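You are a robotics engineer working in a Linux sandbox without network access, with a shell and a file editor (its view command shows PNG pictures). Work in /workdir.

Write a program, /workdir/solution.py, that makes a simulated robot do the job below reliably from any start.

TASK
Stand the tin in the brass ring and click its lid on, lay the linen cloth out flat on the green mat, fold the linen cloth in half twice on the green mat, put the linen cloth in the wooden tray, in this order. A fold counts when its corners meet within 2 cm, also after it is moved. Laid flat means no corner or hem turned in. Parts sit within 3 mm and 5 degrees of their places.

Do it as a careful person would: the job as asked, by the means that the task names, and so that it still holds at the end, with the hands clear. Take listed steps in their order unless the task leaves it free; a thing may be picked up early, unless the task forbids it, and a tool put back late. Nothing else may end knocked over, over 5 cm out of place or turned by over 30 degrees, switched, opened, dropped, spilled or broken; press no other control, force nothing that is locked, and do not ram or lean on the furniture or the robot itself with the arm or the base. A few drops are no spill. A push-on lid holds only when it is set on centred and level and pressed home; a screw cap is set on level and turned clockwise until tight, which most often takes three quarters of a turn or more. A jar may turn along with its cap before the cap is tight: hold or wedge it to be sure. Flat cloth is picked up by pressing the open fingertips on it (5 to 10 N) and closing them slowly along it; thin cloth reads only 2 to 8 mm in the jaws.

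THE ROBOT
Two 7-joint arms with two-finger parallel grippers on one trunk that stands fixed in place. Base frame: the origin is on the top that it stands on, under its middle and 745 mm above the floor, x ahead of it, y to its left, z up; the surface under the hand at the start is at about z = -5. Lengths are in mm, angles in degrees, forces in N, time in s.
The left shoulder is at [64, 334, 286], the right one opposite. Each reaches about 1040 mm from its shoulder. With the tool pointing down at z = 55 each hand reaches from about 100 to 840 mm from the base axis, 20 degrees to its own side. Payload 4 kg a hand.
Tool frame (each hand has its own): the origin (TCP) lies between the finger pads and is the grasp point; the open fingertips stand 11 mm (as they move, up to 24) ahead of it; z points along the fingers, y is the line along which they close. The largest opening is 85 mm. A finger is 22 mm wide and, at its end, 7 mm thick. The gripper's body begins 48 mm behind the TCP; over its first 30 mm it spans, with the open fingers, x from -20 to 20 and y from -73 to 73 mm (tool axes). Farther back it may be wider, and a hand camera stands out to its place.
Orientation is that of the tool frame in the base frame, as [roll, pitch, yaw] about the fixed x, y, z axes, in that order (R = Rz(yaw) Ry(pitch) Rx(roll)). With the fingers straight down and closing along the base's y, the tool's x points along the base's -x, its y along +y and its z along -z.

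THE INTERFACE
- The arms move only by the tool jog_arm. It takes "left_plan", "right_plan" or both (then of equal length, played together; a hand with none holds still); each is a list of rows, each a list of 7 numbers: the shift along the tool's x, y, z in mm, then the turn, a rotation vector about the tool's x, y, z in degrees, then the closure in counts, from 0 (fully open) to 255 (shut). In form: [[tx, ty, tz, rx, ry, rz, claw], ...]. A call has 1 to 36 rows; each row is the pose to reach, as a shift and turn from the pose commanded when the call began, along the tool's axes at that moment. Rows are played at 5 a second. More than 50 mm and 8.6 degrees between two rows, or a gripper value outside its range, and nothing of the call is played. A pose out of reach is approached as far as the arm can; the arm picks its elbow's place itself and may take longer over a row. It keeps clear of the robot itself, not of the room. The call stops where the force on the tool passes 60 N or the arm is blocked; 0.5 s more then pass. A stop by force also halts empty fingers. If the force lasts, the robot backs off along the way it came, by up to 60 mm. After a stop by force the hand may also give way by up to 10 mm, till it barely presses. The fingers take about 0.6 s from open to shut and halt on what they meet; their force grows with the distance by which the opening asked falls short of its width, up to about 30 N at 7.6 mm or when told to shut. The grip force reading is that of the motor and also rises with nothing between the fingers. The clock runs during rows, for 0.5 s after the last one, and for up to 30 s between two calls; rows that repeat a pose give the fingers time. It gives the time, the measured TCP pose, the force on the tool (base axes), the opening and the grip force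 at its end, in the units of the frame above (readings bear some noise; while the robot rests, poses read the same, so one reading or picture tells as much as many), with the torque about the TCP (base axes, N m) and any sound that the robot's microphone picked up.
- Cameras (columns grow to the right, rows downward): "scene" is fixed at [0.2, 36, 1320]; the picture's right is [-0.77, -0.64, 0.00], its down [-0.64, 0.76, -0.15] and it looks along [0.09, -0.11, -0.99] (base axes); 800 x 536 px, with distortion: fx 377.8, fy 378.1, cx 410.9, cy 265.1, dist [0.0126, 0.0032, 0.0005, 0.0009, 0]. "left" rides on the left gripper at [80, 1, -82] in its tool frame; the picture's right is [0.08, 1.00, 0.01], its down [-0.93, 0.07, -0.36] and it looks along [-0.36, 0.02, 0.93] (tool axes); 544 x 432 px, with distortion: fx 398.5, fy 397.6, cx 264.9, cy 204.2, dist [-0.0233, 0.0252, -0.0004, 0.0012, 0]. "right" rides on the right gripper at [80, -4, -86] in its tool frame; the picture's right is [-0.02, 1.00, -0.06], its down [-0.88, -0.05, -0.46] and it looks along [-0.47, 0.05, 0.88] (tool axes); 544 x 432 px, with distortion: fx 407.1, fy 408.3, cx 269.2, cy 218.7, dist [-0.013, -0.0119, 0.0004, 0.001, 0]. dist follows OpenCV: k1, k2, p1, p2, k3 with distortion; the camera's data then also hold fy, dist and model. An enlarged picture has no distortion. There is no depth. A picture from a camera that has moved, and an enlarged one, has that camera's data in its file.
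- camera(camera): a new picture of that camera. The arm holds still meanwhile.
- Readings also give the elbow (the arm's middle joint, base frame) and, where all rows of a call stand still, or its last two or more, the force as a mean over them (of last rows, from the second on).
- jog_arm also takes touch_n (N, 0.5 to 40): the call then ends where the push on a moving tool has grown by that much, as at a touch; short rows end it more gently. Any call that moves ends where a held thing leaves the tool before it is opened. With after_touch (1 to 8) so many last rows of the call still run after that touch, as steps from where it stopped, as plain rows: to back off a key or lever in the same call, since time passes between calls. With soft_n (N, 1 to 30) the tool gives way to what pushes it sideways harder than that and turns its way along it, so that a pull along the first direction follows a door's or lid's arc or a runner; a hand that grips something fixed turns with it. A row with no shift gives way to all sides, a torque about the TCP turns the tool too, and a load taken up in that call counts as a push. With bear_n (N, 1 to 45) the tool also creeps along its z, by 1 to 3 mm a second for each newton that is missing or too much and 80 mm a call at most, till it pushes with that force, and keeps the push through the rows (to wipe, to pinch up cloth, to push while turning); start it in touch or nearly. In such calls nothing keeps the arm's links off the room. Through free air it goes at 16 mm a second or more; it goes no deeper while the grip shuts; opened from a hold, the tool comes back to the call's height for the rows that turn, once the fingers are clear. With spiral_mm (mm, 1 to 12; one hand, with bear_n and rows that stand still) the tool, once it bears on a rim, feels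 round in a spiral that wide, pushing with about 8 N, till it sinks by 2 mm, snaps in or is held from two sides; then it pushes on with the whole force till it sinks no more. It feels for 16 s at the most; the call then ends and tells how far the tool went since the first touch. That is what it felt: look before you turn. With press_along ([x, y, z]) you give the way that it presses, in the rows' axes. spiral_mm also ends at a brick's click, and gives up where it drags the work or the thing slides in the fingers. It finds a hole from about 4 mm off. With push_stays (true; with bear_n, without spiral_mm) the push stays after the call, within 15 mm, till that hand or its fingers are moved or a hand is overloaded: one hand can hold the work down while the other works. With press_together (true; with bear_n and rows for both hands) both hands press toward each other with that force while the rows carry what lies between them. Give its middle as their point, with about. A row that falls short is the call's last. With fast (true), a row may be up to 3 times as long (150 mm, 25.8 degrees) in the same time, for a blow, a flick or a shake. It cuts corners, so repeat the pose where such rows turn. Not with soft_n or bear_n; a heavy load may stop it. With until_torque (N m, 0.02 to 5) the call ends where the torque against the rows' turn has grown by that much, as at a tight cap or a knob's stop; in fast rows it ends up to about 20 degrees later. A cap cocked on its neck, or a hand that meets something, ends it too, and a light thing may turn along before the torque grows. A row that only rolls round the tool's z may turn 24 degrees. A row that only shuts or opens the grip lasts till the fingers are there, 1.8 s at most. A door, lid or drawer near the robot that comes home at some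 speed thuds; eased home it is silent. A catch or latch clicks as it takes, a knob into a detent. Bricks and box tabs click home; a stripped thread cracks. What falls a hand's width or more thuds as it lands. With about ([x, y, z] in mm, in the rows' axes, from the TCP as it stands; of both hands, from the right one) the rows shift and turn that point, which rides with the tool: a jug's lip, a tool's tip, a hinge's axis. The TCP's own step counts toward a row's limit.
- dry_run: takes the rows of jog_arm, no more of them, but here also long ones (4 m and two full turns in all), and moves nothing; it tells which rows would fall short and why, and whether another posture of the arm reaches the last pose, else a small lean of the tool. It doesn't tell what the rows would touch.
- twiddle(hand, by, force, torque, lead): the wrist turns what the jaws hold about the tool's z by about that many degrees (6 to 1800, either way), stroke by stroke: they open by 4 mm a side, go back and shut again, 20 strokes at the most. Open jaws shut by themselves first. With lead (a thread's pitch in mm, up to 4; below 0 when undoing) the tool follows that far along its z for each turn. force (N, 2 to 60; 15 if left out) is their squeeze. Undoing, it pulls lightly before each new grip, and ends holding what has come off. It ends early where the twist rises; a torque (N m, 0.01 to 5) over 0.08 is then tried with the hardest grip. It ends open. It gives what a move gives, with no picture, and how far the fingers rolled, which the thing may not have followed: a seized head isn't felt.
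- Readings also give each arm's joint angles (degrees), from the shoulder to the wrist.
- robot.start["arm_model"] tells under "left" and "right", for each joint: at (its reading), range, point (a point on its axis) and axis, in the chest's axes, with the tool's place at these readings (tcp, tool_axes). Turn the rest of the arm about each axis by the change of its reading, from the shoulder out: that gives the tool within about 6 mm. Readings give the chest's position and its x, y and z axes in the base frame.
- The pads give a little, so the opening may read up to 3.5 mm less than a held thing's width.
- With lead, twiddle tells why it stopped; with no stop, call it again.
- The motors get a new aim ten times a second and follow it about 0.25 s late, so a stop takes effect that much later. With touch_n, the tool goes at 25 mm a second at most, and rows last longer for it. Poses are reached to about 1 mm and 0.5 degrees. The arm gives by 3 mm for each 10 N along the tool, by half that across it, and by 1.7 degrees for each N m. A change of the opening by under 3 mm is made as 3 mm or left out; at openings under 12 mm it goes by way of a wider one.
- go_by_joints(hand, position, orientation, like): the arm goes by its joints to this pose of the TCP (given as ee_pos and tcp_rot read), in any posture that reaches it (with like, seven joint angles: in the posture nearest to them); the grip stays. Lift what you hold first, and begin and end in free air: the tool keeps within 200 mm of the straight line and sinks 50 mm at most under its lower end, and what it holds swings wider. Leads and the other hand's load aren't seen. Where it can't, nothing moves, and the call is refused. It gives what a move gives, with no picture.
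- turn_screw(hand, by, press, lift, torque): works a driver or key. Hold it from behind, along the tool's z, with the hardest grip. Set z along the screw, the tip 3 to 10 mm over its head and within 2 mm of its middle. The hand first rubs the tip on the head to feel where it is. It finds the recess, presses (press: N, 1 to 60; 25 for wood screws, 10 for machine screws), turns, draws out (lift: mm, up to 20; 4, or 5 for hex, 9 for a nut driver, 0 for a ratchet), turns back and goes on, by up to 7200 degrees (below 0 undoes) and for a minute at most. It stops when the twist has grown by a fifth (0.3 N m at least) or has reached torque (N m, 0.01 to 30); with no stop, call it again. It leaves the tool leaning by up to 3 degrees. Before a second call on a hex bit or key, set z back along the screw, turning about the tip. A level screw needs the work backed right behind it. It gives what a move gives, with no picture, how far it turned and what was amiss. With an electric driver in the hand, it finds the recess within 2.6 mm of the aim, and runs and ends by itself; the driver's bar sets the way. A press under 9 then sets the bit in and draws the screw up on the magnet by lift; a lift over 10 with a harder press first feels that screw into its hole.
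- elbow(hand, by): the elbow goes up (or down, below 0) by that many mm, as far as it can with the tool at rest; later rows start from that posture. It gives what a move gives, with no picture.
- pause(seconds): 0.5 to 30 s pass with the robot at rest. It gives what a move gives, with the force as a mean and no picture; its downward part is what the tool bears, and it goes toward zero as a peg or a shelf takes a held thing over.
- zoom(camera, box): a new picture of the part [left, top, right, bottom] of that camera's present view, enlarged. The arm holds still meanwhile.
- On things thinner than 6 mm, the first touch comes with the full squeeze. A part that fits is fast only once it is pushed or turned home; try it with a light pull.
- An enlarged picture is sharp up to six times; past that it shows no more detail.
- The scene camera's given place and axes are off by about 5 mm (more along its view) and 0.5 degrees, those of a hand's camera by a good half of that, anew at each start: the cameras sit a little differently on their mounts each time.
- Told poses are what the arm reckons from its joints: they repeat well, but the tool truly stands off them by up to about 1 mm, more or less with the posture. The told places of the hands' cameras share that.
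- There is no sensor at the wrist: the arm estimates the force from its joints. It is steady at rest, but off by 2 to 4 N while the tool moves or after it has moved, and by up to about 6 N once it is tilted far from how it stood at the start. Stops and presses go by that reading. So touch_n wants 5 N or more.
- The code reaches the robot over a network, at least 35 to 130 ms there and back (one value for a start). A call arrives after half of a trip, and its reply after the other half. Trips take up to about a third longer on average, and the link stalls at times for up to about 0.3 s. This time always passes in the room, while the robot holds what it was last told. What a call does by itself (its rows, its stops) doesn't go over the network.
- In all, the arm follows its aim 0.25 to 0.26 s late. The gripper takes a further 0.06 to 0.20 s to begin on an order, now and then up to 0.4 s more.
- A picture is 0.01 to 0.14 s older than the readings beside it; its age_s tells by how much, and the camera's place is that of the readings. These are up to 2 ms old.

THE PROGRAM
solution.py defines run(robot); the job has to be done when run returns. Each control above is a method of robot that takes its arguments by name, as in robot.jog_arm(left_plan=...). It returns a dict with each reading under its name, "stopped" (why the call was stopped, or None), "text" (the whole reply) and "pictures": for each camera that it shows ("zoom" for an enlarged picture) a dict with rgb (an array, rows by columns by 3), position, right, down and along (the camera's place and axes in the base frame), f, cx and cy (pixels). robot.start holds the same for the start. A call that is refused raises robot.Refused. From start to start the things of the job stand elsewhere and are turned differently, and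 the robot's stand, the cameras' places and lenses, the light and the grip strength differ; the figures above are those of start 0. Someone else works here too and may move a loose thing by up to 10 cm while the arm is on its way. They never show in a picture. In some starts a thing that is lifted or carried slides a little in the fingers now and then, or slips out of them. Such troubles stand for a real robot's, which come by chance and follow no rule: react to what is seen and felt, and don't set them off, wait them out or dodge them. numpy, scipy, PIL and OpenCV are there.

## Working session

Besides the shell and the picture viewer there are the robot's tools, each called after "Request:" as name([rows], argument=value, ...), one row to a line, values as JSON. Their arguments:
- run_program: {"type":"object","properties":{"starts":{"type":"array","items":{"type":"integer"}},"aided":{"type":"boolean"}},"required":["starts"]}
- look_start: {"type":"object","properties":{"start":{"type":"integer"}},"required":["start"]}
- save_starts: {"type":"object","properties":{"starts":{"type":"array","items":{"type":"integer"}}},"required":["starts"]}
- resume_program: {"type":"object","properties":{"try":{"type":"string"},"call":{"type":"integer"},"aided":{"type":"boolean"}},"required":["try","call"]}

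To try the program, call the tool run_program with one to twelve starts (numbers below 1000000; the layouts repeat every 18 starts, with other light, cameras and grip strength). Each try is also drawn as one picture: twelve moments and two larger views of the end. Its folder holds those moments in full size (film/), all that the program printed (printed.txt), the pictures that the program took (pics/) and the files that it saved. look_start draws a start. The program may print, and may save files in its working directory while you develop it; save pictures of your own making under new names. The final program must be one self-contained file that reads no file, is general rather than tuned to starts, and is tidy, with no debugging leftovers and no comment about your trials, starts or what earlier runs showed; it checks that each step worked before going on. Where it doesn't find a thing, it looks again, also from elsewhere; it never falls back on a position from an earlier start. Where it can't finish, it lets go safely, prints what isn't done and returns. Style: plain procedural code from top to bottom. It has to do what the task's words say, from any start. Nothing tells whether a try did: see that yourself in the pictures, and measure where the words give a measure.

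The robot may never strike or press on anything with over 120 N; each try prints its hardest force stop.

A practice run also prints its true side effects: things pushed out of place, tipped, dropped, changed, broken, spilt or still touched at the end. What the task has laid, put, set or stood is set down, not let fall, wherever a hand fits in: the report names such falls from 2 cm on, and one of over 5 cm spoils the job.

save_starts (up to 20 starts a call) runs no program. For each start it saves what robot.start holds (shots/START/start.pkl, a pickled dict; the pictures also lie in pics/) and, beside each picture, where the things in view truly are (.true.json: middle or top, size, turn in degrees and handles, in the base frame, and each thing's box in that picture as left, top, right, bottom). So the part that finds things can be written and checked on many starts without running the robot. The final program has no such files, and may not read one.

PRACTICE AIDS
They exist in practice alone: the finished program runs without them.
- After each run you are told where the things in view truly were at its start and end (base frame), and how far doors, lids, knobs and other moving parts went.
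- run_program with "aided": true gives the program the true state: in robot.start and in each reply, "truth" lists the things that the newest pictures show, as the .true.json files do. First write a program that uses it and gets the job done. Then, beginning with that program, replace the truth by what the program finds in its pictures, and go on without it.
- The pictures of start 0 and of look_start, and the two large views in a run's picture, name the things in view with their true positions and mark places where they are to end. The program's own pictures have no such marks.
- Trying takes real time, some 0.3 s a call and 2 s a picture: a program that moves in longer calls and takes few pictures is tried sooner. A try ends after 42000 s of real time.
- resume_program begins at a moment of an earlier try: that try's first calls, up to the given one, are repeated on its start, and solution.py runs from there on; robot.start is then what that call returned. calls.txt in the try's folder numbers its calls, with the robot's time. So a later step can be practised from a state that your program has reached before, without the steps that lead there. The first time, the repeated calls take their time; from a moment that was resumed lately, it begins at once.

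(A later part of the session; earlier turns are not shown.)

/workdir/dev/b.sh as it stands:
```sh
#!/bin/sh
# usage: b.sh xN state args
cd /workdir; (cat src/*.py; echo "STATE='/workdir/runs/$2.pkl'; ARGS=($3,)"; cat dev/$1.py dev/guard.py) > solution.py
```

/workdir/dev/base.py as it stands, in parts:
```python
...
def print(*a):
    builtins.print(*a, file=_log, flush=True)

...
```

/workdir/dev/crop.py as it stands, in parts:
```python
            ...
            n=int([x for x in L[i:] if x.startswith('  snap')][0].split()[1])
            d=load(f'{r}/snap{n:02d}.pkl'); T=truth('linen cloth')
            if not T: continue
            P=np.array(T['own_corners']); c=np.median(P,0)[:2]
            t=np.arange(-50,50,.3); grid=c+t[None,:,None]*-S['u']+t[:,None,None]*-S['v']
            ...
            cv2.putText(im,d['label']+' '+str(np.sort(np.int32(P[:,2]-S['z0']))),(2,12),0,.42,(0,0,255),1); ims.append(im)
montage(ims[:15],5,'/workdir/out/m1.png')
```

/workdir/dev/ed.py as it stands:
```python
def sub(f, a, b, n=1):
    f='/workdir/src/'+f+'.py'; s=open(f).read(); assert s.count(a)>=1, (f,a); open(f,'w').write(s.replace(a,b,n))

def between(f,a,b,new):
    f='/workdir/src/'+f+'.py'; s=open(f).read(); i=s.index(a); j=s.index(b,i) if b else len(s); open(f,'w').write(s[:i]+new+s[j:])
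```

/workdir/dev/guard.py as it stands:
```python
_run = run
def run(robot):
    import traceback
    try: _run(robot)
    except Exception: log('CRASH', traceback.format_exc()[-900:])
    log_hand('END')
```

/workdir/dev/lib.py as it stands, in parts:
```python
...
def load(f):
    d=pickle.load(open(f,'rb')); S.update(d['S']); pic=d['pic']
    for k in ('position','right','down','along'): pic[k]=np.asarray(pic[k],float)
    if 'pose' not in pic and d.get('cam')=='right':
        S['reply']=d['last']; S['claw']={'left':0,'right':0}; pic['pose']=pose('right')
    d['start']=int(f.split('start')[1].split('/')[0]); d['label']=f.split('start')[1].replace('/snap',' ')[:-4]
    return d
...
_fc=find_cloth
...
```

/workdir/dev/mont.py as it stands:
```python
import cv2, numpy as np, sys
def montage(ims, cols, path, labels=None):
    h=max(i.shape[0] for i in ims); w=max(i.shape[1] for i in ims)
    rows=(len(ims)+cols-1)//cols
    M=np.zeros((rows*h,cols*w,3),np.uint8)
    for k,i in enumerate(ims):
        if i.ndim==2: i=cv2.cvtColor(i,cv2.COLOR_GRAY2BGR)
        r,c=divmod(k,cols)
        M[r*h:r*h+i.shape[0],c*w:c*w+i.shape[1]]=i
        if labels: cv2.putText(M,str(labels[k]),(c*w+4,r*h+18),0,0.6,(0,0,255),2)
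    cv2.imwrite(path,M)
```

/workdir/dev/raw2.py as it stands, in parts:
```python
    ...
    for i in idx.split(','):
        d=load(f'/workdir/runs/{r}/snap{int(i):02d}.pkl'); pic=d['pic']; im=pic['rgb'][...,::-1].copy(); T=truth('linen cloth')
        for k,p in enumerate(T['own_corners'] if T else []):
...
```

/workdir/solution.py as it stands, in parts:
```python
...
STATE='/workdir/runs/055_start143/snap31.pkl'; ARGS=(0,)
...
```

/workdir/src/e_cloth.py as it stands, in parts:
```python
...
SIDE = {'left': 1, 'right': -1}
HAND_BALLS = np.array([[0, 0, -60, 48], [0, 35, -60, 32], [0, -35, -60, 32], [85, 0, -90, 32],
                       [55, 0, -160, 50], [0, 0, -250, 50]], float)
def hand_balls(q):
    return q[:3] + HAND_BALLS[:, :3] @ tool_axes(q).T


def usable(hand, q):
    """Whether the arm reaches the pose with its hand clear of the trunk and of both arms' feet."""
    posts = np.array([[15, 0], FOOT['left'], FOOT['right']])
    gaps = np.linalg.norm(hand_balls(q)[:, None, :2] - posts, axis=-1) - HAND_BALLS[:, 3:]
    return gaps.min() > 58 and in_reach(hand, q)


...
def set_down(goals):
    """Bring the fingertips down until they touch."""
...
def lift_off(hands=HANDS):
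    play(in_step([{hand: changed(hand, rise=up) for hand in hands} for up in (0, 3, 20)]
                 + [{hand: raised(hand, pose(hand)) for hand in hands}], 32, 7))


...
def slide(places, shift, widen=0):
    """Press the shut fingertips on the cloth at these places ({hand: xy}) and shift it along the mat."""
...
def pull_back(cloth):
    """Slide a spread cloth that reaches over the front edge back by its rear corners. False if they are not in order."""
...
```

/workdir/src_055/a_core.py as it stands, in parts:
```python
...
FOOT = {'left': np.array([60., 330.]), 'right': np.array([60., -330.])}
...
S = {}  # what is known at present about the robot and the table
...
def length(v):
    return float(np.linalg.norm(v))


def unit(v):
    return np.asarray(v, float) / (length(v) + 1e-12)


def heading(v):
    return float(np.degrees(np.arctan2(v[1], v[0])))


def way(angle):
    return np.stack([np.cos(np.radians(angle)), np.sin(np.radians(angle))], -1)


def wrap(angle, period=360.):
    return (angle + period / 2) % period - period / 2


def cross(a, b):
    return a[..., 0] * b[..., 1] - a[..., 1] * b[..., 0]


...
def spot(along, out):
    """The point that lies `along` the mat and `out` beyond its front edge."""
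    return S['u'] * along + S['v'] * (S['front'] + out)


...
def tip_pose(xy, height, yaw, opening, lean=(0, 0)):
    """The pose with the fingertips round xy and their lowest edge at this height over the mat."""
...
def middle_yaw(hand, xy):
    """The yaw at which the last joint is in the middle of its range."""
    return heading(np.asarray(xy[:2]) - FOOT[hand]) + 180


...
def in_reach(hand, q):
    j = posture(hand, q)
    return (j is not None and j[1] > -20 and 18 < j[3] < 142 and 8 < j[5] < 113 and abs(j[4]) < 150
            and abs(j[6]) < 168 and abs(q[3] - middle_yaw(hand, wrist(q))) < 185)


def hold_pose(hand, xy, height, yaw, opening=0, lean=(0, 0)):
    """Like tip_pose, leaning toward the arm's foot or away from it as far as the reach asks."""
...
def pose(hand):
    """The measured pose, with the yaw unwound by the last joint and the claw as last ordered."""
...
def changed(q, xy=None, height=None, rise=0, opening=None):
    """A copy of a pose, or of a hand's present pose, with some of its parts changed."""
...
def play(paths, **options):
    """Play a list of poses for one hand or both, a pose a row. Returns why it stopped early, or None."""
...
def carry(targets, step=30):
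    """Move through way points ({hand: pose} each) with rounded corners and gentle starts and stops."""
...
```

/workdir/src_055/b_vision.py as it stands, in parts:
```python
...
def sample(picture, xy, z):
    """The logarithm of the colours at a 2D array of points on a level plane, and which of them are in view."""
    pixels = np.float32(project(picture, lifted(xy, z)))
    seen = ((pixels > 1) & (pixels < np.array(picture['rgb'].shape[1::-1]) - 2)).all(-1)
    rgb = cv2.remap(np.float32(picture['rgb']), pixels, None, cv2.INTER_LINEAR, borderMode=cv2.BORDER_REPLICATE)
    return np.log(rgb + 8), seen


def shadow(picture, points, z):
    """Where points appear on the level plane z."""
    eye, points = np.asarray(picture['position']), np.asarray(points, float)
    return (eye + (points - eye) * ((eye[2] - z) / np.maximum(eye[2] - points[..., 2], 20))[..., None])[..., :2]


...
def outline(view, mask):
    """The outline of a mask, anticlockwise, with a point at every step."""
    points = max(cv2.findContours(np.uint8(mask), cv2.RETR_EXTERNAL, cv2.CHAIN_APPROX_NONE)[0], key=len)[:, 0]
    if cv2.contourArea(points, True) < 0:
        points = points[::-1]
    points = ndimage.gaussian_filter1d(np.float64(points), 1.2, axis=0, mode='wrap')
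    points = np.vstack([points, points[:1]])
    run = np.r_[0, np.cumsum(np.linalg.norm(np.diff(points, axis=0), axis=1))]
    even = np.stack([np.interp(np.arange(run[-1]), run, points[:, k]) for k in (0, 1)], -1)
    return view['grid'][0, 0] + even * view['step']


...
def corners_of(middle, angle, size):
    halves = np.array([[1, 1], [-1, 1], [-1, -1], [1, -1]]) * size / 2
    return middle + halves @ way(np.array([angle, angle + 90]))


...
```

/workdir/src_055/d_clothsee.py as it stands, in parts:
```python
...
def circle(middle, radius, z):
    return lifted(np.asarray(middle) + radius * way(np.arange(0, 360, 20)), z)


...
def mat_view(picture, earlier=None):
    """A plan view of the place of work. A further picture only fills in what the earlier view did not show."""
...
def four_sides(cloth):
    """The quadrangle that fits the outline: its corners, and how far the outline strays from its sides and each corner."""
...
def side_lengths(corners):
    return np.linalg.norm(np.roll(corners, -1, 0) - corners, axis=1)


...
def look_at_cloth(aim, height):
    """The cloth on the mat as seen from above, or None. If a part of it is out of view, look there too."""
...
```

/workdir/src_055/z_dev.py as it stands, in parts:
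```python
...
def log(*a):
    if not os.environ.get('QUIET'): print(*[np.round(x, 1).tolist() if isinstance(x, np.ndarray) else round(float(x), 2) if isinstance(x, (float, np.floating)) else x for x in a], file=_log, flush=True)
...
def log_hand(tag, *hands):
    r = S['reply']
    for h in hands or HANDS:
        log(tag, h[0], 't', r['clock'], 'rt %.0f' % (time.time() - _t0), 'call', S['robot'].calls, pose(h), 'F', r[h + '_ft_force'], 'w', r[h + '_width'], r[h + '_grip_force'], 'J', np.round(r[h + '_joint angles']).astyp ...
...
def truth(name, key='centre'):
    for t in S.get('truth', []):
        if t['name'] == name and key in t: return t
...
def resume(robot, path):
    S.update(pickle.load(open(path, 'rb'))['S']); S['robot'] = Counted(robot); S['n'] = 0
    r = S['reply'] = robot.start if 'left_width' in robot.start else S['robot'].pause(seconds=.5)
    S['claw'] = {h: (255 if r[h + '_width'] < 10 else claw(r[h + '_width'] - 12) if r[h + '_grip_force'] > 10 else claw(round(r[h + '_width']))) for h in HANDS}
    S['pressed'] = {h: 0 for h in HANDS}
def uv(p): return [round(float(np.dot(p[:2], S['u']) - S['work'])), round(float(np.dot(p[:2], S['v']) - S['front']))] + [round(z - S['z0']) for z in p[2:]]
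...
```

```bash
cd /workdir/dev && python3 t16.py 052,053,055; grep -h "^tilts\|^overhangs" ../runs/05[23]_*/log.txt | sed 's/np.float64//g' | awk '/^overhangs/{o=$0} /^tilts/{print substr(o,10), substr($0,1,34)}' | head -40 | paste - -
```

```text
 101 | under top   0,  2 | taken low   2,  4 top-tip  18, 14 | down low   1,  0 top-tip  18,  0 z 30 | end low   1,  0 top-tip  16,-28 top-low  -1, -2
 102 | under top   0, -2 | taken low  -1,  4 top-tip  11, 14 | down low  -4,  1 top-tip  10,  0 z 30 | end low  -2,  2 top-tip  16,-27 top-low  12, -8
 107 | under top   0, -4 | taken low   0,  0 top-tip   5,  4 | down low   1, -1 top-tip   6,  9 z 20 | end low   1, -1 top-tip  11, -7 top-low  -6, 28
  91 | under top   0,  0 | taken low   2,  1 top-tip  12, 17 | down low   2, -4 top-tip  12,  0 z 33 | end low   2, -6 top-tip  12,-32 top-low  -4, -1
  93 | under top  -2, -2 | taken low -12, 16 top-tip  13, 20 | down low -13, 13 top-tip  14,  0 z 33 | end low -14, 12 top-tip  16,-32 top-low  14,-16
  94 | under top  -2, -2 | taken low   0,  0 top-tip  10, 16 | down low  -2, -3 top-tip  10,  0 z 31 | end low   0,  0 top-tip  14,-26 top-low  -6,  2
  95 | under top   0, -3 | taken low   0,  0 top-tip  15, 15 | down low  -6,-12 top-tip  16, -2 z 32 | end low  -6,-14 top-tip  19,-26 top-low   3, 10
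  96 | under top  -2,  0 | taken low   0,  0 top-tip  10, 14 | down low  -2, -4 top-tip  10,  0 z 30 | end low   0, -4 top-tip  10,-22 top-low  -8,  8
  97 | under top   0,  0 | taken low   0,  0 top-tip  12, 13 | down low   0, -2 top-tip  12,  0 z 29 | end low   1, -4 top-tip  12,-24 top-low   4,  0
  99 | under top  -2, -2 | taken low   0,  0 top-tip  10, 19 | down low   0, -2 top-tip  11, -1 z 33 | end low   0, -1 top-tip  13,-34 top-low  -8, -5
 111 | under top   0, -1 | taken low  -8, 10 top-tip  15, 20 sh-11.0 | look low  -9, 10 sh-11.5 | down low -17,  0 top-tip  16,  0 z 35 | end low -15, -1 top-tip   6,-52 top-low   8, -2
 114 | under top   0, -3 | taken low   0,  0 top-tip  14, 12 sh -3.0 | look low   1,  0 sh -1.5 | down low  -8,-14 top-tip  16,  0 z 29 | end low  -4,-14 top-tip  14,-27 top-low  14,  6
 121 | under top   0, -2 | taken low   0,  4 top-tip  19, 18 sh -1.0 | look low  -1,  4 sh  2.0 | down low  -4, -2 top-tip  18,  0 z 35 | end low  -2, -1 top-tip  22,-28 top-low   6,  0
 122 | under top   0, -1 | taken low  -1,  4 top-tip  18, 14 sh -2.5 | look low  -1,  2 sh -2.5 | down low  -5, -4 top-tip  18,  0 z 30 | end low  -4, -4 top-tip  15,-26 top-low   6,  9
 123 | under top  -1,  2 | taken low   0,  0 top-tip  12, 17 sh -4.0 | look low   0,  0 sh  3.5 | down low   0, -1 top-tip  12,  0 z 32 | end low   2, -2 top-tip  12,-32 top-low  -1,  6
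 124 | under top   0,  0 | taken low  -6,  8 top-tip  15, 18 sh -5.0 | look low  -6,  7 sh -8.0 | down low -10,  4 top-tip  14,  0 z 32 | end low -10,  2 top-tip  10,-32 top-low  11,  6
 132 | under top   1, -1 | taken low   0,  0 top-tip  18, 12 sh -2.5 | look low   0,  0 sh  5.5 sh-17.5 | down low  -2,-16 top-tip  18,  0 z 27 | end low   0,-15 top-tip  10,-44 top-low  -8,  8
 132 | under top   0, -2 | taken low   0,  1 top-tip  13, 10 sh -5.0 | look low   0,  0 sh -4.0 sh -3.5 | down low   2,  6 top-tip  14,  0 z 25 | end low   1,  4 top-tip  12,-23 top-low -10,-14
 133 | under top   0, -2 | taken low   1,  1 top-tip  20, 14 sh  4.5 | look low   0,  0 sh  5.0 sh  5.5 | down low   3, -2 top-tip  20,  0 z 28 | end low   2,-13 top-tip  16,-30 top-low   4,  9
 136 | under top  -1,  0 | taken low  -2,  4 top-tip  17, 16 sh -2.5 | look low  -2,  4 sh -3.0 sh -2.5 | down low  -4,  2 top-tip  17,  0 z 33 | end low  -4,  1 top-tip   8,-55 top-low  -8,-22
 138 | under top   0, -9 | taken low -16, 13 top-tip  13, 10 sh-14.5 | look low -16, 12 sh-13.5 sh-12.5 | down low -18, 10 top-tip  12,  4 z 23 | end low -16, 10 top-tip   8,-22 top-low -15, 12
 140 | under top  -2, -1 | taken low  -2,  6 top-tip   9, 12 sh -7.0 | look low  -2,  6 sh -7.5 sh -7.5 | down low  -5, 10 top-tip   9,  0 z 27 | end low  -2, 10 top-tip   7,-20 top-low  -7, -1
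 142 | under top  -2,  0 | taken low   0,  2 top-tip  16, 20 sh -1.0 | look low   0,  5 sh -1.0 sh -1.5 | down low   1, -2 top-tip  16,  0 z 33 | end low   2, -2 top-tip  12,-52 top-low -12,-14
 142 | under top  -1, -3 | taken low   0,  0 top-tip  20, 14 sh  3.0 | look low   0,  1 sh  2.5 sh  2.5 | down low  -3,  2 top-tip  20,  0 z 28 | end low  -2,-11 top-tip  14,-40 top-low   0,  0
 tilts {'left': 60, 'right': 34} {'	 {'left': (26.34547127723937), 'right': (21.55244927398155)} tilts {'left': 60, 'right': 35} {'
 {'left': (26.34547127723937), 'right': (21.55244927398155)} tilts {'left': 60, 'right': 44} {'	 {'left': (24.02213747042748), 'right': (24.4349522252449)} tilts {'left': 60, 'right': 44} {'
 {'left': (24.02213747042748), 'right': (24.4349522252449)} tilts {'left': 34, 'right': 16} {'	 {'left': (24.460214895730928), 'right': (15.818020827825535)} tilts {'left': 53, 'right': 17} {'
 {'left': (24.460214895730928), 'right': (15.818020827825535)} tilts {'left': 60, 'right': 30} {'	 {'left': (24.589311211832637), 'right': (23.07628236825383)} tilts {'left': 60, 'right': 30} {'
 {'left': (24.589311211832637), 'right': (23.07628236825383)} tilts {'left': 60, 'right': 14} {'	 {'left': (-6.361753392901051), 'right': (43.67131898904495)} tilts {'left': 60, 'right': 33} {'
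 {'left': (21.586220783502142), 'right': (25.659168484881548)} tilts {'left': 60, 'right': 34} {'	 {'left': (21.586220783502142), 'right': (25.659168484881548)} tilts {'left': 60, 'right': 39} {'
 {'left': (22.81901504582453), 'right': (25.652555013389417)} tilts {'left': 60, 'right': 40} {'	 {'left': (22.81901504582453), 'right': (25.652555013389417)} tilts {'left': 60, 'right': 20} {'
 {'left': (25.503484822058454), 'right': (23.497198293127497)} tilts {'left': 60, 'right': 20} {'	 {'left': (25.503484822058454), 'right': (23.497198293127497)} tilts {'left': 60, 'right': 35} {'
 {'left': (25.092370879904024), 'right': (27.03000594758521)} tilts {'left': 60, 'right': 35} {'	 {'left': (25.092370879904024), 'right': (27.03000594758521)} tilts {'left': 60, 'right': 34} {'
 {'left': (28.07279389794178), 'right': (26.106655846871035)} tilts {'left': 60, 'right': 34} {'	 {'left': (27.5), 'right': (31.0)} tilts {'left': 60, 'right': 12} {'
 {'left': (20.0), 'right': (19.5)} tilts {'left': 60, 'right': 20} {'	 {'left': (29.0), 'right': (21.0)} tilts {'left': 60, 'right': 20} {'
 {'left': (26.0), 'right': (28.0)} tilts {'left': 60, 'right': 41} {'	 {'left': (27.0), 'right': (27.5)} tilts {'left': 60, 'right': 42} {'
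 {'left': (23.5), 'right': (27.5)} tilts {'left': 60, 'right': 37} {'	 {'left': (26.5), 'right': (26.5)} tilts {'left': 60, 'right': 39} {'
 {'left': (26.0), 'right': (27.5)} tilts {'left': 60, 'right': 20} {'	 {'left': (19.0), 'right': (25.5)} tilts {'left': 60, 'right': 22} {'
 {'left': (28.5), 'right': (26.0)} tilts {'left': 60, 'right': 36} {'	 {'left': (30.0), 'right': (23.5)} tilts {'left': 60, 'right': 38} {'
```

```bash
cd /workdir/dev && cat > flatv.py <<'E'
import os; os.environ['QUIET']='1'
from lib import *
# flat state before the k-th FOLD1 and the state before the last PB
ims=[]
for part in sys.argv[1].split():
    r,k=part.split(':'); r=glob.glob(f'/workdir/runs/{r}')[0]
    L=open(r+'/log.txt').read().split('\n'); i=[i for i,l in enumerate(L) if l.startswith('FOLD1')][int(k)]
    j=max(j for j in range(i) if L[j].startswith('  snap'))
    while L[j-1].startswith('  snap'): j-=1
    d=load(f'{r}/snap{int(L[j].split()[1]):02d}.pkl'); T=truth('linen cloth'); P=np.array(T['own_corners']); c=P.mean(0)[:2]
    t=np.arange(-190,190,.72); grid=c+t[None,:,None]*-S['u']+t[:,None,None]*-S['v']
    col,_=sample(d['pic'],grid,S['z0']+2); im=np.exp(col)-8; im=np.uint8(np.clip((im/np.percentile(im,97,axis=(0,1)))**2.2*250,0,255))[...,::-1].copy()
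    for p in P:
        p=shadow(d['pic'],p,S['z0']+2); cv2.circle(im,(int((190-(p-c)@S['u'])/.72),int((190-(p-c)@S['v'])/.72)),2,(0,0,255),1)
    cv2.putText(im,d['label'],(2,12),0,.42,(0,0,255),1); ims.append(im)
montage(ims,3,'/workdir/out/m1.png')
E
python3 flatv.py '045*57:0 052*102:0 052*t92:0 052*97:0 055*129:0 055*143:1'
```

```text
(no output)
```

View /workdir/out/m1.png

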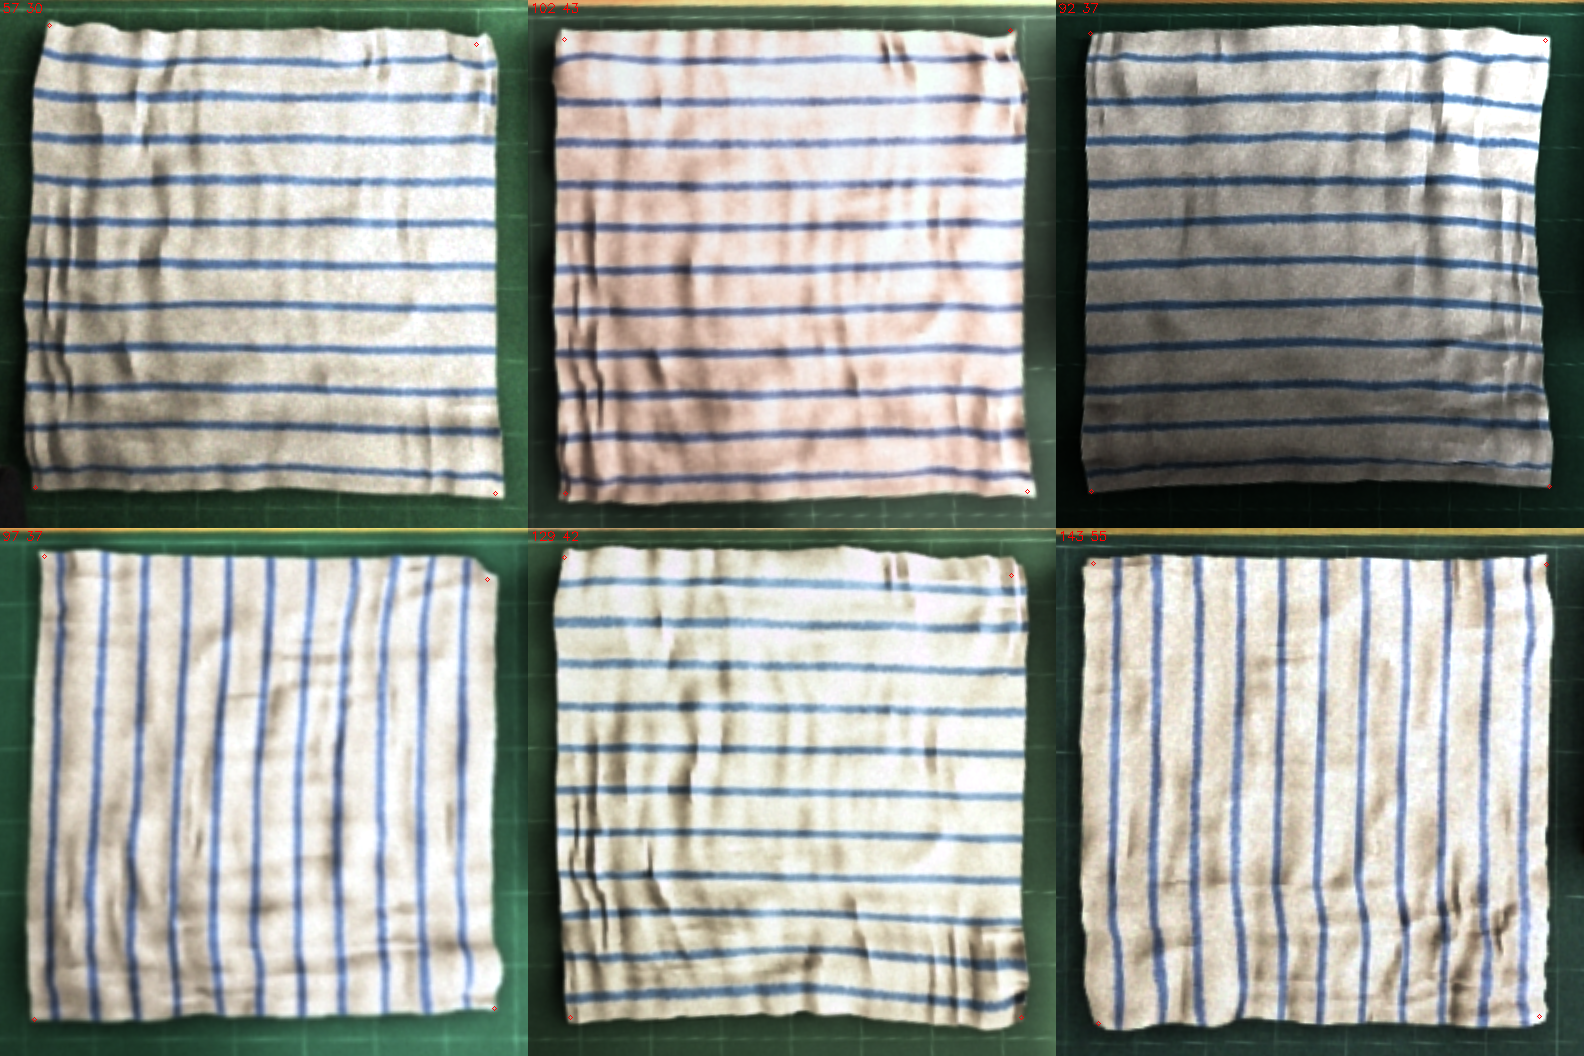

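```bash
cd /workdir/dev && cat > lays.py <<'E'
import os; os.environ['QUIET']='1'
from lib import *
def layouts():
    seen={}
    for r in sorted(glob.glob('/workdir/runs/0[45]*_start*'),reverse=True):
        st=int(r.split('start')[1]); sn=sorted(glob.glob(r+'/snap*.pkl'))
        if st%18 in seen or len(sn)<24: continue
        seen[st%18]=sn[23]
    for k in sorted(seen):
        load(seen[k]); yield k
if __name__=='__main__':
    for k in layouts():
        T=np.array([uv(p) for p in corners_of(*S['tray'])])
        print(k,'u %.0f'%heading(S['u']),'Rfoot',uv(FOOT['right']),'Lfoot',uv(FOOT['left']),'trunk',uv(np.zeros(2)),'tray u',T[:,0].min(),T[:,0].max(),'v',T[:,1].min(),T[:,1].max(),'edge %.0f'%S.get('table edge',-1))
E
python3 lays.py; cat geo3.py | head -60
```

```text
0 u 139 Rfoot [50, -560] Lfoot [485, -64] trunk [313, -352] tray u -538 -222 v -257 -3 edge 9
1 u 134 Rfoot [-15, -542] Lfoot [462, -86] trunk [265, -357] tray u -513 -195 v -258 -14 edge 10
2 u 132 Rfoot [16, -551] Lfoot [505, -107] trunk [301, -374] tray u -535 -195 v -266 10 edge 13
3 u 145 Rfoot [50, -625] Lfoot [431, -86] trunk [289, -390] tray u -519 -204 v -251 -1 edge 10
4 u 129 Rfoot [50, -518] Lfoot [563, -103] trunk [344, -357] tray u -568 -248 v -259 -13 edge 10
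5 u 130 Rfoot [50, -482] Lfoot [554, -56] trunk [341, -315] tray u -544 -265 v -259 -43 edge 11
6 u 143 Rfoot [50, -589] Lfoot [449, -63] trunk [298, -362] tray u -625 -302 v -266 -18 edge 12
7 u 132 Rfoot [1, -512] Lfoot [494, -72] trunk [287, -337] tray u -503 -195 v -251 -8 edge 10
8 u 123 Rfoot [22, -467] Lfoot [574, -105] trunk [331, -336] tray u -510 -195 v -262 -11 edge 10
9 u 121 Rfoot [23, -516] Lfoot [589, -176] trunk [337, -398] tray u -505 -195 v -251 -7 edge 10
10 u 124 Rfoot [-36, -443] Lfoot [513, -76] trunk [272, -309] tray u -519 -195 v -263 -2 edge 10
11 u 128 Rfoot [-25, -516] Lfoot [495, -109] trunk [272, -360] tray u -575 -267 v -254 -11 edge 10
12 u 128 Rfoot [29, -450] Lfoot [553, -48] trunk [328, -297] tray u -510 -195 v -264 -14 edge 10
13 u 124 Rfoot [4, -462] Lfoot [554, -97] trunk [312, -330] tray u -521 -195 v -262 -4 edge 11
14 u 128 Rfoot [16, -489] Lfoot [533, -78] trunk [312, -331] tray u -610 -290 v -257 -12 edge 11
15 u 138 Rfoot [50, -581] Lfoot [489, -89] trunk [315, -375] tray u -538 -231 v -239 1 edge 40
16 u 125 Rfoot [10, -493] Lfoot [549, -112] trunk [315, -352] tray u -670 -369 v -251 -20 edge 40
17 u 102 Rfoot [-235, -617] Lfoot [411, -480] trunk [100, -607] tray u -497 -195 v -252 -10 edge 9
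import os; os.environ['QUIET']='1'
import lib
from lib import *
# play the folds on a kinematic stand-in and report rows that are not usable
def setup(st):
    m=thing(st,'green mat','top'); t=thing(st,'wooden tray'); b=thing(st,'wooden tray','top')
    u,v=way(m['yaw']),way(m['yaw']-90); c=np.array(m['top'][:2])
    S.update({'u': u, 'v': v, 'front': c @ v + 340, 'back': c @ v - 340, 'end': c @ u - 480, 'far end': c @ u + 480, 'z0': m['top'][2], 'tray': (np.array(t['centre'][:2]), t['yaw'], np.array(t['size'][:2])), 'bay': (np.array(b['top'][:2]), b['yaw'], np.array(b['size'])), 'side':335,'table edge':11.4,'pressed':{h:0 for h in HANDS},'claw':{h:0 for h in HANDS}})
    S['work'] = max((corners_of(*S['tray']) @ S['u']).max() + 195, FOOT['right'] @ S['u'] - 50)
P={}; bad={}; stage=['']; J=[]
def note(h,q):
    P[h]=q; S['claw'][h]=q[6]
    if h=='left' and stage[0]!='f1' and posture(h,q) is not None: J.append(posture(h,q))
    if not usable(h,q) and not (posture(h,q) is not None and 141<posture(h,q)[3]<144):
        j=posture(h,q); bad.setdefault((stage[0],h[0]),[]).append((uv(lifted(tip_place(q),q[2]-24)), None if j is None else ('post' if in_reach(h,q) else j[[3,4,5,6]].round().astype(int).tolist())))
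def play(paths,**k):
    for h,p in paths.items():
        for q in p: note(h,q)
lib.play=play; lib.pose=lambda h:P[h].copy(); lib.opening=lambda h:3; lib.snap=lambda h:0; lib.hem_beyond=lambda *a:0; lib.jump=note; lib.log_hand=lib.log_peek=lib.log_cloth=lib.park=lib.look_at=lib.look_at_cloth=lib.find_cloth=lambda *a,**k:None; lib.folded_ends=lambda *a,**k:None; lib.find_cloth_in_bay=lambda *a:{'hidden':np.zeros(3)}
lib.look_at_cloth=lambda xy,h:xy; lib.folded_ends=lambda xy,square:xy
_t=lib.take_at_edge; sp=[]
def tk(f,o,s): r=_t(f,o,s); sp.append((list(r[1].values()),[round(s[h]) for h in HANDS])); return r
lib.take_at_edge=tk
for st in range(18):
    setup(st); bad.clear(); sp.clear(); J.clear()
    lib.overhanging_end=lambda xy:xy; P.update({h:tip_pose(spot(S['work'],-170),200,heading(S['u']),0) for h in HANDS}); stage[0]='f1'
    g=fold_once(corners_of(spot(S['work'],-172),heading(S['u']),np.array([335,335])))
    a=g@S['u']-81; E=lambda o:np.array([spot(a+168,o),spot(a,o)])
    stage[0]='f2'; fold_again(E(-300),E(-4),np.array([22,22])); n=len(J)
    stage[0]='pu'; r,f=E(-304),E(-134); a+=105; lib.overhanging_end=lambda xy:(E(-131),E(-4),np.array([23,26])); g=push_to_edge(r,f); m=len(J); lib.folded_ends=lambda xy,square:xy
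    stage[0]='tr'; put_in_tray(*g)
    print(st,'tilts,splays',sp,{k:(len(v),v[len(v)//2]) for k,v in bad.items()})
    if len(sys.argv)>1:
        for part in (J[:n],J[n:m],J[m:]): print('    ',[j[[3,4,5,6]].round().astype(int).tolist() for j in part[::max(len(part)//7,1)]])
```

```bash
cd /workdir/dev && cat > t20.py <<'E'
import os; os.environ['QUIET']='1'
from lib import *
import lib
out=[]
for r in sum([sorted(glob.glob(f'/workdir/runs/{p}_*')) for p in sys.argv[1].split(',')],[]):
    ns=[]
    for l in open(r+'/log.txt'):
        if l.startswith('  snap') and l.split()[2]=='cloth': ns.append(int(l.split()[1]))
        elif l.startswith('CLOTH'):
            if ns and float(l.split()[1])>.88:
                c=None
                for n in ns:
                    d=load(f'{r}/snap{n:02d}.pkl'); c=lib._fc(mat_view(d['pic'],c))
                if c is not None and c['hidden'].sum()<15:
                    T=truth('linen cloth'); out.append(dict(label=d['label'],run=r,ns=ns,edge=c['edge'],P=np.array(T['own_corners'])-[0,0,S['z0']],open=T['lies_open'],u=S['u'],v=S['v'],area=c['mask'].sum()))
            ns=[]
        else: ns=[]
pickle.dump(out,open('flats.pkl','wb')); print(len(out))
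E
time python3 t20.py 052,053,055
cat > t21.py <<'E'
import os; os.environ['QUIET']='1'
from lib import *
F=pickle.load(open('flats.pkl','rb')); E=[];K=[];K2=[]
for f in F:
    e=f['edge']; c=four_sides(f)[0]; m=c.mean(0); t=np.array([e[np.argmax(e@unit(k-m))] for k in c])
    P=np.array([f['P'][np.argmin(np.linalg.norm(f['P'][:,:2]-k,axis=1))] for k in c])[:,:2]
    E+=list(zip(side_lengths(t),side_lengths(P),side_lengths(c))); sk=lambda c:length(c[0]-c[2])-length(c[1]-c[3]); K.append((sk(t),sk(P),sk(c)))
E=np.array(E);K=np.array(K)
for lo,hi in ((290,315),(315,322),(322,326),(326,329),(329,332),(332,335),(335,345)):
    m=(E[:,1]>=lo)&(E[:,1]<hi); print('true',lo,hi,m.sum(),'tips',np.percentile(E[m,0],[10,50,90]).round(),'lines',np.percentile(E[m,2],[10,50,90]).round())
print(np.percentile(K[:,0]-K[:,1],[10,50,90]),np.percentile(K[:,2]-K[:,1],[10,50,90]),np.percentile(K[:,2],[10,50,90]))
E
python3 t21.py
```

```text
193
true 290 315 96 tips [307. 317. 330.] lines [316. 327. 338.]
true 315 322 118 tips [318. 324. 332.] lines [323. 333. 340.]
true 322 326 112 tips [325. 328. 333.] lines [326. 335. 342.]
true 326 329 114 tips [328. 332. 337.] lines [330. 337. 343.]
true 329 332 131 tips [331. 334. 338.] lines [332. 338. 343.]
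true 332 335 120 tips [334. 336. 339.] lines [334. 339. 342.]
true 335 345 37 tips [335. 339. 341.] lines [337. 339. 343.]
[-13.03639046  -1.33680702  10.58746083] [-20.32641658  -0.8457065   11.38114775] [-18.28850331   0.90140264  17.71899299]
real	1m5.830s
user	0m58.239s
sys	0m5.899s
```

```bash
cd /workdir/dev && cp -r ../src ../src_058 && cat > p1.py <<'E'
from ed import sub, between
between('e_cloth','def slide(places','def pull_back','''def slide(paths, yaw, presses=(1.5, 1.5)):
    """Press shut fingertips on the cloth, so deep, and move each along its path of points, with the hand that suits it."""
    def poses(hand, path, turn):
        angle = middle_yaw(hand, path[0]) + wrap(yaw + turn - middle_yaw(hand, path[0]))
        lean = max(hold_pose(hand, path[0], 115, angle)[4:6], hold_pose(hand, path[-1], 0, angle)[4:6], key=length)
        return [tip_pose(xy, 0, angle, 0, lean) for xy in path]

    def cost(plan):
        crowded = len(plan) > 1 and not all(map(arms_apart, plan['left'], plan['right']))
        return 900 * crowded + sum(100 * (not usable(hand, q)) + length(q[4:6]) + abs(q[3] - middle_yaw(hand, q)) / 30
                                   for hand in plan for q in plan[hand])

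    plan = min(({hand: poses(hand, path, turn) for hand, path, turn in zip(hands, paths, turns)}
                for hands in permutations(HANDS) for turns in product((0, 180), repeat=2)), key=cost)
    log('   slide cost %.0f' % cost(plan), list(plan))
    set_down({hand: path[0] for hand, path in plan.items()})
    level = {hand: pose(hand)[2] - plan[hand][0][2] - press for hand, press in zip(plan, presses)}
    play({hand: [changed(plan[hand][0], rise=level[hand])] * 2 for hand in plan})
    log_hand('pressing', *plan)
    carry([{hand: changed(plan[hand][k], rise=level[hand]) for hand in plan} for k in range(1, len(paths[0]))], 10)
    log_hand('slid', *plan)
    lift_off(plan)


''')
sub('e_cloth',"    slide({'left': left, 'right': right}, shift, 2)\n","    slide([(left, left + shift + 2 * S['u']), (right, right + shift - 2 * S['u'])], heading(S['u']))\n")
sub('e_cloth',"    slide({'left': left, 'right': right} if length(left - right) > 190 else {'right': band.mean(0)}, -110 * S['v'])\n",
"    slide([(xy, xy - 110 * S['v']) for xy in ((left, right) if length(left - right) > 190 else [band.mean(0)])], heading(S['u']))\n")
sub('e_cloth','def unevenness(','''def skew_of(corners):
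    return length(corners[0] - corners[2]) - length(corners[1] - corners[3])


def smooth_hem(corners, end, other, travel):
    """Draw a hem out from under a fingertip that rests on its end. That pulls it taut and opens what is turned in there."""
    along = unit(corners[other] - corners[end])
    inward = way(heading(along) + 90) * np.sign(cross(along, corners.mean(0) - corners[end]))
    rest, drag = corners[end] + along * 18 + inward * 14, corners[other] - along * 45 + inward * 20
    log('smooth', uv(corners[end]), uv(corners[other]), travel)
    slide([(rest, rest, rest - along * 25), (drag, drag + along * travel, drag + along * travel)], heading(inward), (.3, 6))


def square_up(corners, skew):
    """Draw the ends of the shorter diagonal apart."""
    a, b = corners[[1, 3]] if skew > 0 else corners[[0, 2]]
    outward = unit(a - b)
    a, b, pull = a - outward * 45, b + outward * 45, outward * (abs(skew) / 4 + 3)
    log('square', skew)
    slide([(a, a + pull), (b, b - pull)], heading(outward) + 90, (5, 5))


def unevenness(''')
sub('d_clothsee','def side_lengths(','''def tips_of(cloth, corners):
    """The points of the outline that stand out farthest toward these corners."""
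    return np.array([cloth['edge'][np.argmax(cloth['edge'] @ (corner - corners.mean(0)))] for corner in corners])


def side_lengths(''')
sub('z_dev',"log('   seen', side_lengths(c).round(), 'wavy","log('   seen', side_lengths(tips_of(cloth, c)).round(), 'skew %.0f %.0f' % (skew_of(c), skew_of(tips_of(cloth, c))), 'wavy")
sub('z_dev',"[uv(p) for p in t['own_corners']])\n","[uv(p) for p in t['own_corners']])\n    if t and cloth is not None and t['lies_open'] > .85:\n        P = np.array(t['own_corners']); P = np.array([P[np.argmin(np.linalg.norm(P[:, :2] - k, axis=1))] for k in four_sides(cloth)[0]])\n        log('   true', side_lengths(P[:, :2]).round(), 'skew %.0f' % skew_of(P[:, :2]), 'z', (P[:, 2] - S['z0']).round())\n")
E
python3 p1.py
cat > x24.py <<'E'
def finish_step(cloth):
    corners, wavy, blunt = four_sides(cloth); tips = tips_of(cloth, corners); hems = side_lengths(tips)
    options = []
    for k in range(4):
        for end, other in ((k, (k + 1) % 4), ((k + 1) % 4, k)):
            short = (tips[end] - corners[end]) @ unit(corners[other] - corners[end])
            options.append((339 - hems[k] + short / 2, short, end, other))
    score, short, end, other = max(options)
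    if hems.min() < 332: smooth_hem(corners, end, other, 28)
    else: square_up(corners, skew_of(corners))
def run(robot):
    resume(robot, STATE)
    cloth = look_at_cloth(spot(S['work'], -200), 570)
    for k in range(4):
        finish_step(cloth)
        cloth = look_at_cloth(spot(S['work'], -200), 570)
        if cloth['hidden'].sum() > 15:
            pull_back(cloth); cloth = look_at_cloth(spot(S['work'], -200), 570)
    c = four_sides(cloth)[0]; square_up(c, skew_of(c))
    cloth = look_at_cloth(spot(S['work'], -200), 570)
E
cat > geo4.py <<'E'
import os
os.environ['QUIET']='1'
import lib, lays, time
from lib import *
P={}; out=[]
lib.log=lambda *a: out.append('%s%s'%(a[0].split()[-1],a[1][0][0])) if 'cost' in str(a[0]) else None
lib.set_down=lambda g:P.update(g); lib.pose=lambda h:P[h].copy(); lib.play=lib.carry=lib.lift_off=lib.log_hand=lambda *a,**k:None
for k in lays.layouts():
    c=corners_of(spot(S['work'],-185),heading(S['u']),np.array([338,338])); out.clear(); t=time.time()
    for i in range(4):
        smooth_hem(c,i,(i+1)%4,28); smooth_hem(c,(i+1)%4,i,28)
    square_up(c,10); square_up(c,-10)
    print(k,*out,'%.2f'%((time.time()-t)/10))
print([uv(p) for p in c])
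E
python3 geo4.py; sh b.sh x24 055_start143/snap31 0
```

```text
0 9l 10r 5r 5l 11r 10l 24l 36r 3r 5l 0.02
1 320l 415r 27r 18l 10r 9l 217l 318r 12r 105l 0.02
2 209l 210r 15r 206l 10r 9l 22l 31r 3r 5l 0.02
3 108l 9r 6r 6l 10r 16l 12l 12r 3r 5l 0.02
4 311l 211r 17r 217l 10r 10l 40l 55r 203r 6l 0.03
5 120l 214r 22r 22l 11r 11l 64l 73r 11r 5l 0.04
6 108l 9r 5r 6l 11r 110l 212l 21r 3r 5l 0.02
7 227l 222r 32r 26l 10r 10l 235l 332r 15r 5l 0.03
8 138l 230r 49r 53l 10r 10l 62l 169r 21r 6l 0.05
9 120l 215r 47r 48l 9r 9l 35l 50r 8r 6l 0.04
10 470l 462r 73r 68l 10r 10l 334l 336r 43r 5l 0.04
11 336l 430r 42r 33l 9r 9l 227l 323r 19r 5l 0.03
12 141l 229r 36r 37l 11r 11l 271l 367r 24r 39r 0.05
13 147l 238r 49r 50l 10r 10l 257l 350r 29r 5l 0.04
14 131l 226r 34r 29l 10r 10l 50l 347r 19r 5l 0.04
15 9l 10r 5r 6l 10r 10l 15l 27r 3r 5l 0.02
16 134l 226r 35r 32l 10r 10l 47l 153r 19r 5l 0.04
17 8l 8r 111r 23l 4r 4l 10l 8l 5r 7l 0.02
[[169, -354], [-169, -354], [-169, -16], [169, -16]]
```

```bash
cd /workdir/dev && cat > p1.py <<'E'
from ed import sub, between
sub('e_cloth',"        lean = max(hold_pose(hand, path[0], 115, angle)[4:6], hold_pose(hand, path[-1], 0, angle)[4:6], key=length)\n","        lean = max((hold_pose(hand, xy, height, angle)[4:6] for xy in path for height in (0, 115)), key=length)\n")
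E
python3 p1.py
cat > geo4.py <<'E'
import os
os.environ['QUIET']='1'
import lib, lays, time
from lib import *
P={}; out=[]
def gap(q):
    posts = np.array([[15, 0], FOOT['left'], FOOT['right']])
    g=(np.linalg.norm(hand_balls(q)[:, None, :2] - posts, axis=-1) - HAND_BALLS[:, 3:]).min(0); return g.min(),'TLR'[g.argmin()]
def carry(T,*a):
    s=''
    for h in HANDS:
        qs=[P[h]]+[t[h] for t in T]
        g=min(map(gap,qs))
        if g[0]<=58: s+='%s%s%d'%(h[0],g[1],g[0])
        if not all(in_reach(h,q) for q in qs): s+=h[0]+'!'
        if length(qs[0][4:6])>12: s+='/%d'%length(qs[0][4:6])
    out.append(s or '.')
lib.set_down=lambda g:P.update(g); lib.pose=lambda h:P[h].copy(); lib.play=lib.lift_off=lib.log_hand=lambda *a,**k:None; lib.carry=carry
for k in lays.layouts():
    c=corners_of(spot(S['work'],-185),heading(S['u']),np.array([338,338])); out.clear(); t=time.time()
    for i in range(4):
        smooth_hem(c,i,(i+1)%4,28); smooth_hem(c,(i+1)%4,i,28)
    square_up(c,10); square_up(c,-10)
    print(k,*out)
E
python3 geo4.py
```

```text
0 . . . . . . . . . .
1 lT12 lT36 . . . . rT53r! rT-19 . lT56
2 lT50 r! . r! . . . . r! .
3 lT46 . . . . . . . . .
4 . r! . r! . . . /13 r! .
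5 . . . . . . /16 /19 . .
6 lT43 . . . . l! r! . . .
7 lT35 . . . . . rT57 rT-6 . .
8 /12 . . . . . /15 rT52/17 . .
9 . . . . . . . . . .
10 lT36/22 lT53/20 /22 /20 . . rT-18 rT-15 /19 .
11 lT20 lT44 . . . . rT53 rT-17 . .
12 /13 . . . . . rT55/18 rT9/20 . /17
13 /15 /12 /13 /12 . . rT56/13 rT5/14 /12 .
14 . . . . . . . rT11/13 . .
15 . . . . . . r! . . .
16 . . . . . . . rT57/12 . .
17 . . r! . . . . . . .
```

```bash
cd /workdir/dev && cat > p1.py <<'E'
from ed import sub, between
between('e_cloth','def slide(paths','def pull_back','''def slide(paths, presses=(1.5, 1.5)):
    """Press shut fingertips on the cloth, so deep, and move each along its path of points. False if that is out of reach."""
    def ways(hand, path):
        for yaw in heading(S['u']) + 90 * np.arange(-2, 3):
            lean = max((hold_pose(hand, xy, height, yaw)[4:6] for xy in path for height in (0, 115)), key=length)
            poses = [tip_pose(xy, 0, yaw, 0, lean) for xy in path]
            if all(usable(hand, q) for q in poses):
                yield poses

    plans = [dict(zip(hands, both)) for hands in permutations(HANDS) for both in product(*map(ways, hands, paths))]
    plans = [plan for plan in plans if len(plan) == 1 or all(map(arms_apart, plan['left'], plan['right']))]
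    if not plans:
        log('NOTE unreachable')
        return False
    plan = min(plans, key=lambda plan: sum(length(q[4:6]) + abs(q[3] - middle_yaw(hand, q)) / 30 - SIDE[hand] * q[1] / 50
                                           for hand in plan for q in plan[hand]))
    set_down({hand: path[0] for hand, path in plan.items()})
    level = {hand: pose(hand)[2] - plan[hand][0][2] - press for hand, press in zip(plan, presses)}
    play({hand: [changed(plan[hand][0], rise=level[hand])] * 2 for hand in plan})
    log_hand('pressing', *plan)
    carry([{hand: changed(plan[hand][k], rise=level[hand]) for hand in plan} for k in range(1, len(paths[0]))], 10)
    log_hand('slid', *plan)
    lift_off(plan)
    return True


''')
sub('e_cloth',"    slide([(left, left + shift + 2 * S['u']), (right, right + shift - 2 * S['u'])], heading(S['u']))\n    return True\n","    return slide([(left, left + shift + 2 * S['u']), (right, right + shift - 2 * S['u'])])\n")
sub('e_cloth',"else [band.mean(0)])], heading(S['u']))\n","else [band.mean(0)])])\n")
sub('e_cloth',"    slide([(rest, rest, rest - along * 25), (drag, drag + along * travel, drag + along * travel)], heading(inward), (.3, 6))","    return slide([(rest, rest, rest - along * 14), (drag, drag + along * travel, drag + along * travel)], (.3, 6))")
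sub('e_cloth',"    slide([(a, a + pull), (b, b - pull)], heading(outward) + 90, (5, 5))","    return slide([(a, a + pull), (b, b - pull)], (5, 5))")
E
python3 p1.py
sed -i "s/^    square_up(c,10); square_up(c,-10)/    square_up(c,10); square_up(c,-10); slide([(spot(S['work']+x,-270),spot(S['work']+x,-340)) for x in (150,-150)])/; s/^lib.set_down=/lib.log=lambda *a:out.append('X') if 'unreach' in a[0] else 0\nlib.set_down=/; s/out.append(s or '.')/out.append(list(T[0])[0][0]+s)/" geo4.py; time python3 geo4.py
```

```text
0 l r r l r l l r r l l
1 X X r l r l X X r l X
2 l X r X r l l r rr! l X
3 l r r l r l l r r r l
4 l X r X r l l r/12 X l X
5 l r r l r l l/16 r/17 r l l
6 l r r l r l X r r rr! l
7 l r r l r l X X r l l
8 l/12 r r l r l l/15 r/15 r l l
9 l r r l r l l r r l l
10 X r/20 r/20 l/20 r l X X r/19 l l/20
11 X r r l r l X X r l l
12 l/13 r r l r l X X r l l
13 l/15 r/12 r/12 l/12 r l X X r/12 l l/12
14 l r r l r l l X r l l
15 l r r l r l lr! r r l l
16 l r r l r l l r r l l
17 l r r l r l l r r l l
real	0m15.159s
user	0m15.018s
sys	0m0.078s
```

```bash
cd /workdir/dev && cat > p1.py <<'E'
from ed import sub, between
between('e_cloth',"            lean = max((hold_pose(hand, xy, height, yaw)[4:6] for xy in path","    plans = [dict(zip(hands, both))",'''            for slant in sorted(range(-24, 25, 3), key=abs):
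                poses = [tip_pose(xy, 0, yaw, 0, unit(path[0] - FOOT[hand]) * slant) for xy in path]
                if all(usable(hand, changed(q, rise=up)) for q in poses for up in (-6, 40)):
                    yield poses
                    break

''')
sub('e_cloth',"    return slide([(left, left + shift + 2 * S['u']), (right, right + shift - 2 * S['u'])])\n","    return any(slide([(left, left + shift + (aside + 2) * S['u']), (right, right + shift + (aside - 2) * S['u'])])\n               for aside in (0, -10, -20))\n")
E
python3 p1.py; time python3 geo4.py | grep X;  sh b.sh x24 055_start143/snap31 0
```

```text
1 l/14 r r l r l X X r l l
7 l r r l r l l X r l l
10 l/20 r/20 r/20 l/20 r l X X r/17 l l/20
11 l r r l r l X X r l l
12 l r r l r l l/17 X r l l
13 l/14 r r l r l l X r l l
real	0m11.794s
user	0m11.490s
sys	0m0.146s
```

Request:
resume_program(try="055_start143", call=235, aided=true)

```text
start 143: the program ran to its end; ended at 783 s after 107 calls; force stops 0; side effects: none; picture: runs/059_start143/film.png
truly, at the start (base frame, mm): wooden tray middle [558.0, -339.0, 8.0], turned 97.0 degrees; wax tin middle [530.0, -347.0, 16.0], turned 97.0 degrees; tin lid middle [529.0, -266.0, 8.0], turned 97.0 degrees; linen cloth middle [250.0, -366.0, 13.0], its own corners [[288.0, -373.0, -3.0], [365.0, -292.0, 9.0], [125.0, -330.0, -3.0], [171.0, -448.0, -3.0]], 29% lying open; wooden tray top [553.0, -303.0, 2.0], turned 97.0 degrees; star block middle [501.0, -634.0, 8.0], turned 142.0 degrees; letter i block middle [409.0, -547.0, 8.0], turned 110.0 degrees; wooden reglet middle [385.0, -665.0, 6.0], turned 86.0 degrees; letter b block middle [437.0, -705.0, 7.0], turned 108.0 degrees; metal furniture bar middle [311.0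, -607.0, 6.0], turned 95.0 degrees; spring quoin middle [230.0, -630.0, 12.0], turned 75.0 degrees; type chase middle [454.0, -876.0, 7.0], turned 91.0 degrees; bookplate leaflet middle [182.0, -940.0, 135.0], turned 87.0 degrees
truly, at the end (base frame, mm): wooden tray middle [558.0, -339.0, 8.0], turned 97.0 degrees; wax tin middle [552.0, -444.0, 16.0], turned 98.0 degrees; tin lid middle [552.0, -444.0, 27.0], turned 97.0 degrees; linen cloth middle [433.0, -21.0, -2.0], its own corners [[283.0, -204.0, 1.0], [607.0, -172.0, 0.0], [586.0, 162.0, -1.0], [271.0, 111.0, -3.0]], 99% lying open; green mat top [240.0, 153.0, -4.0], turned 102.0 degrees; wooden tray top [553.0, -303.0, 2.0], turned 97.0 degrees
```

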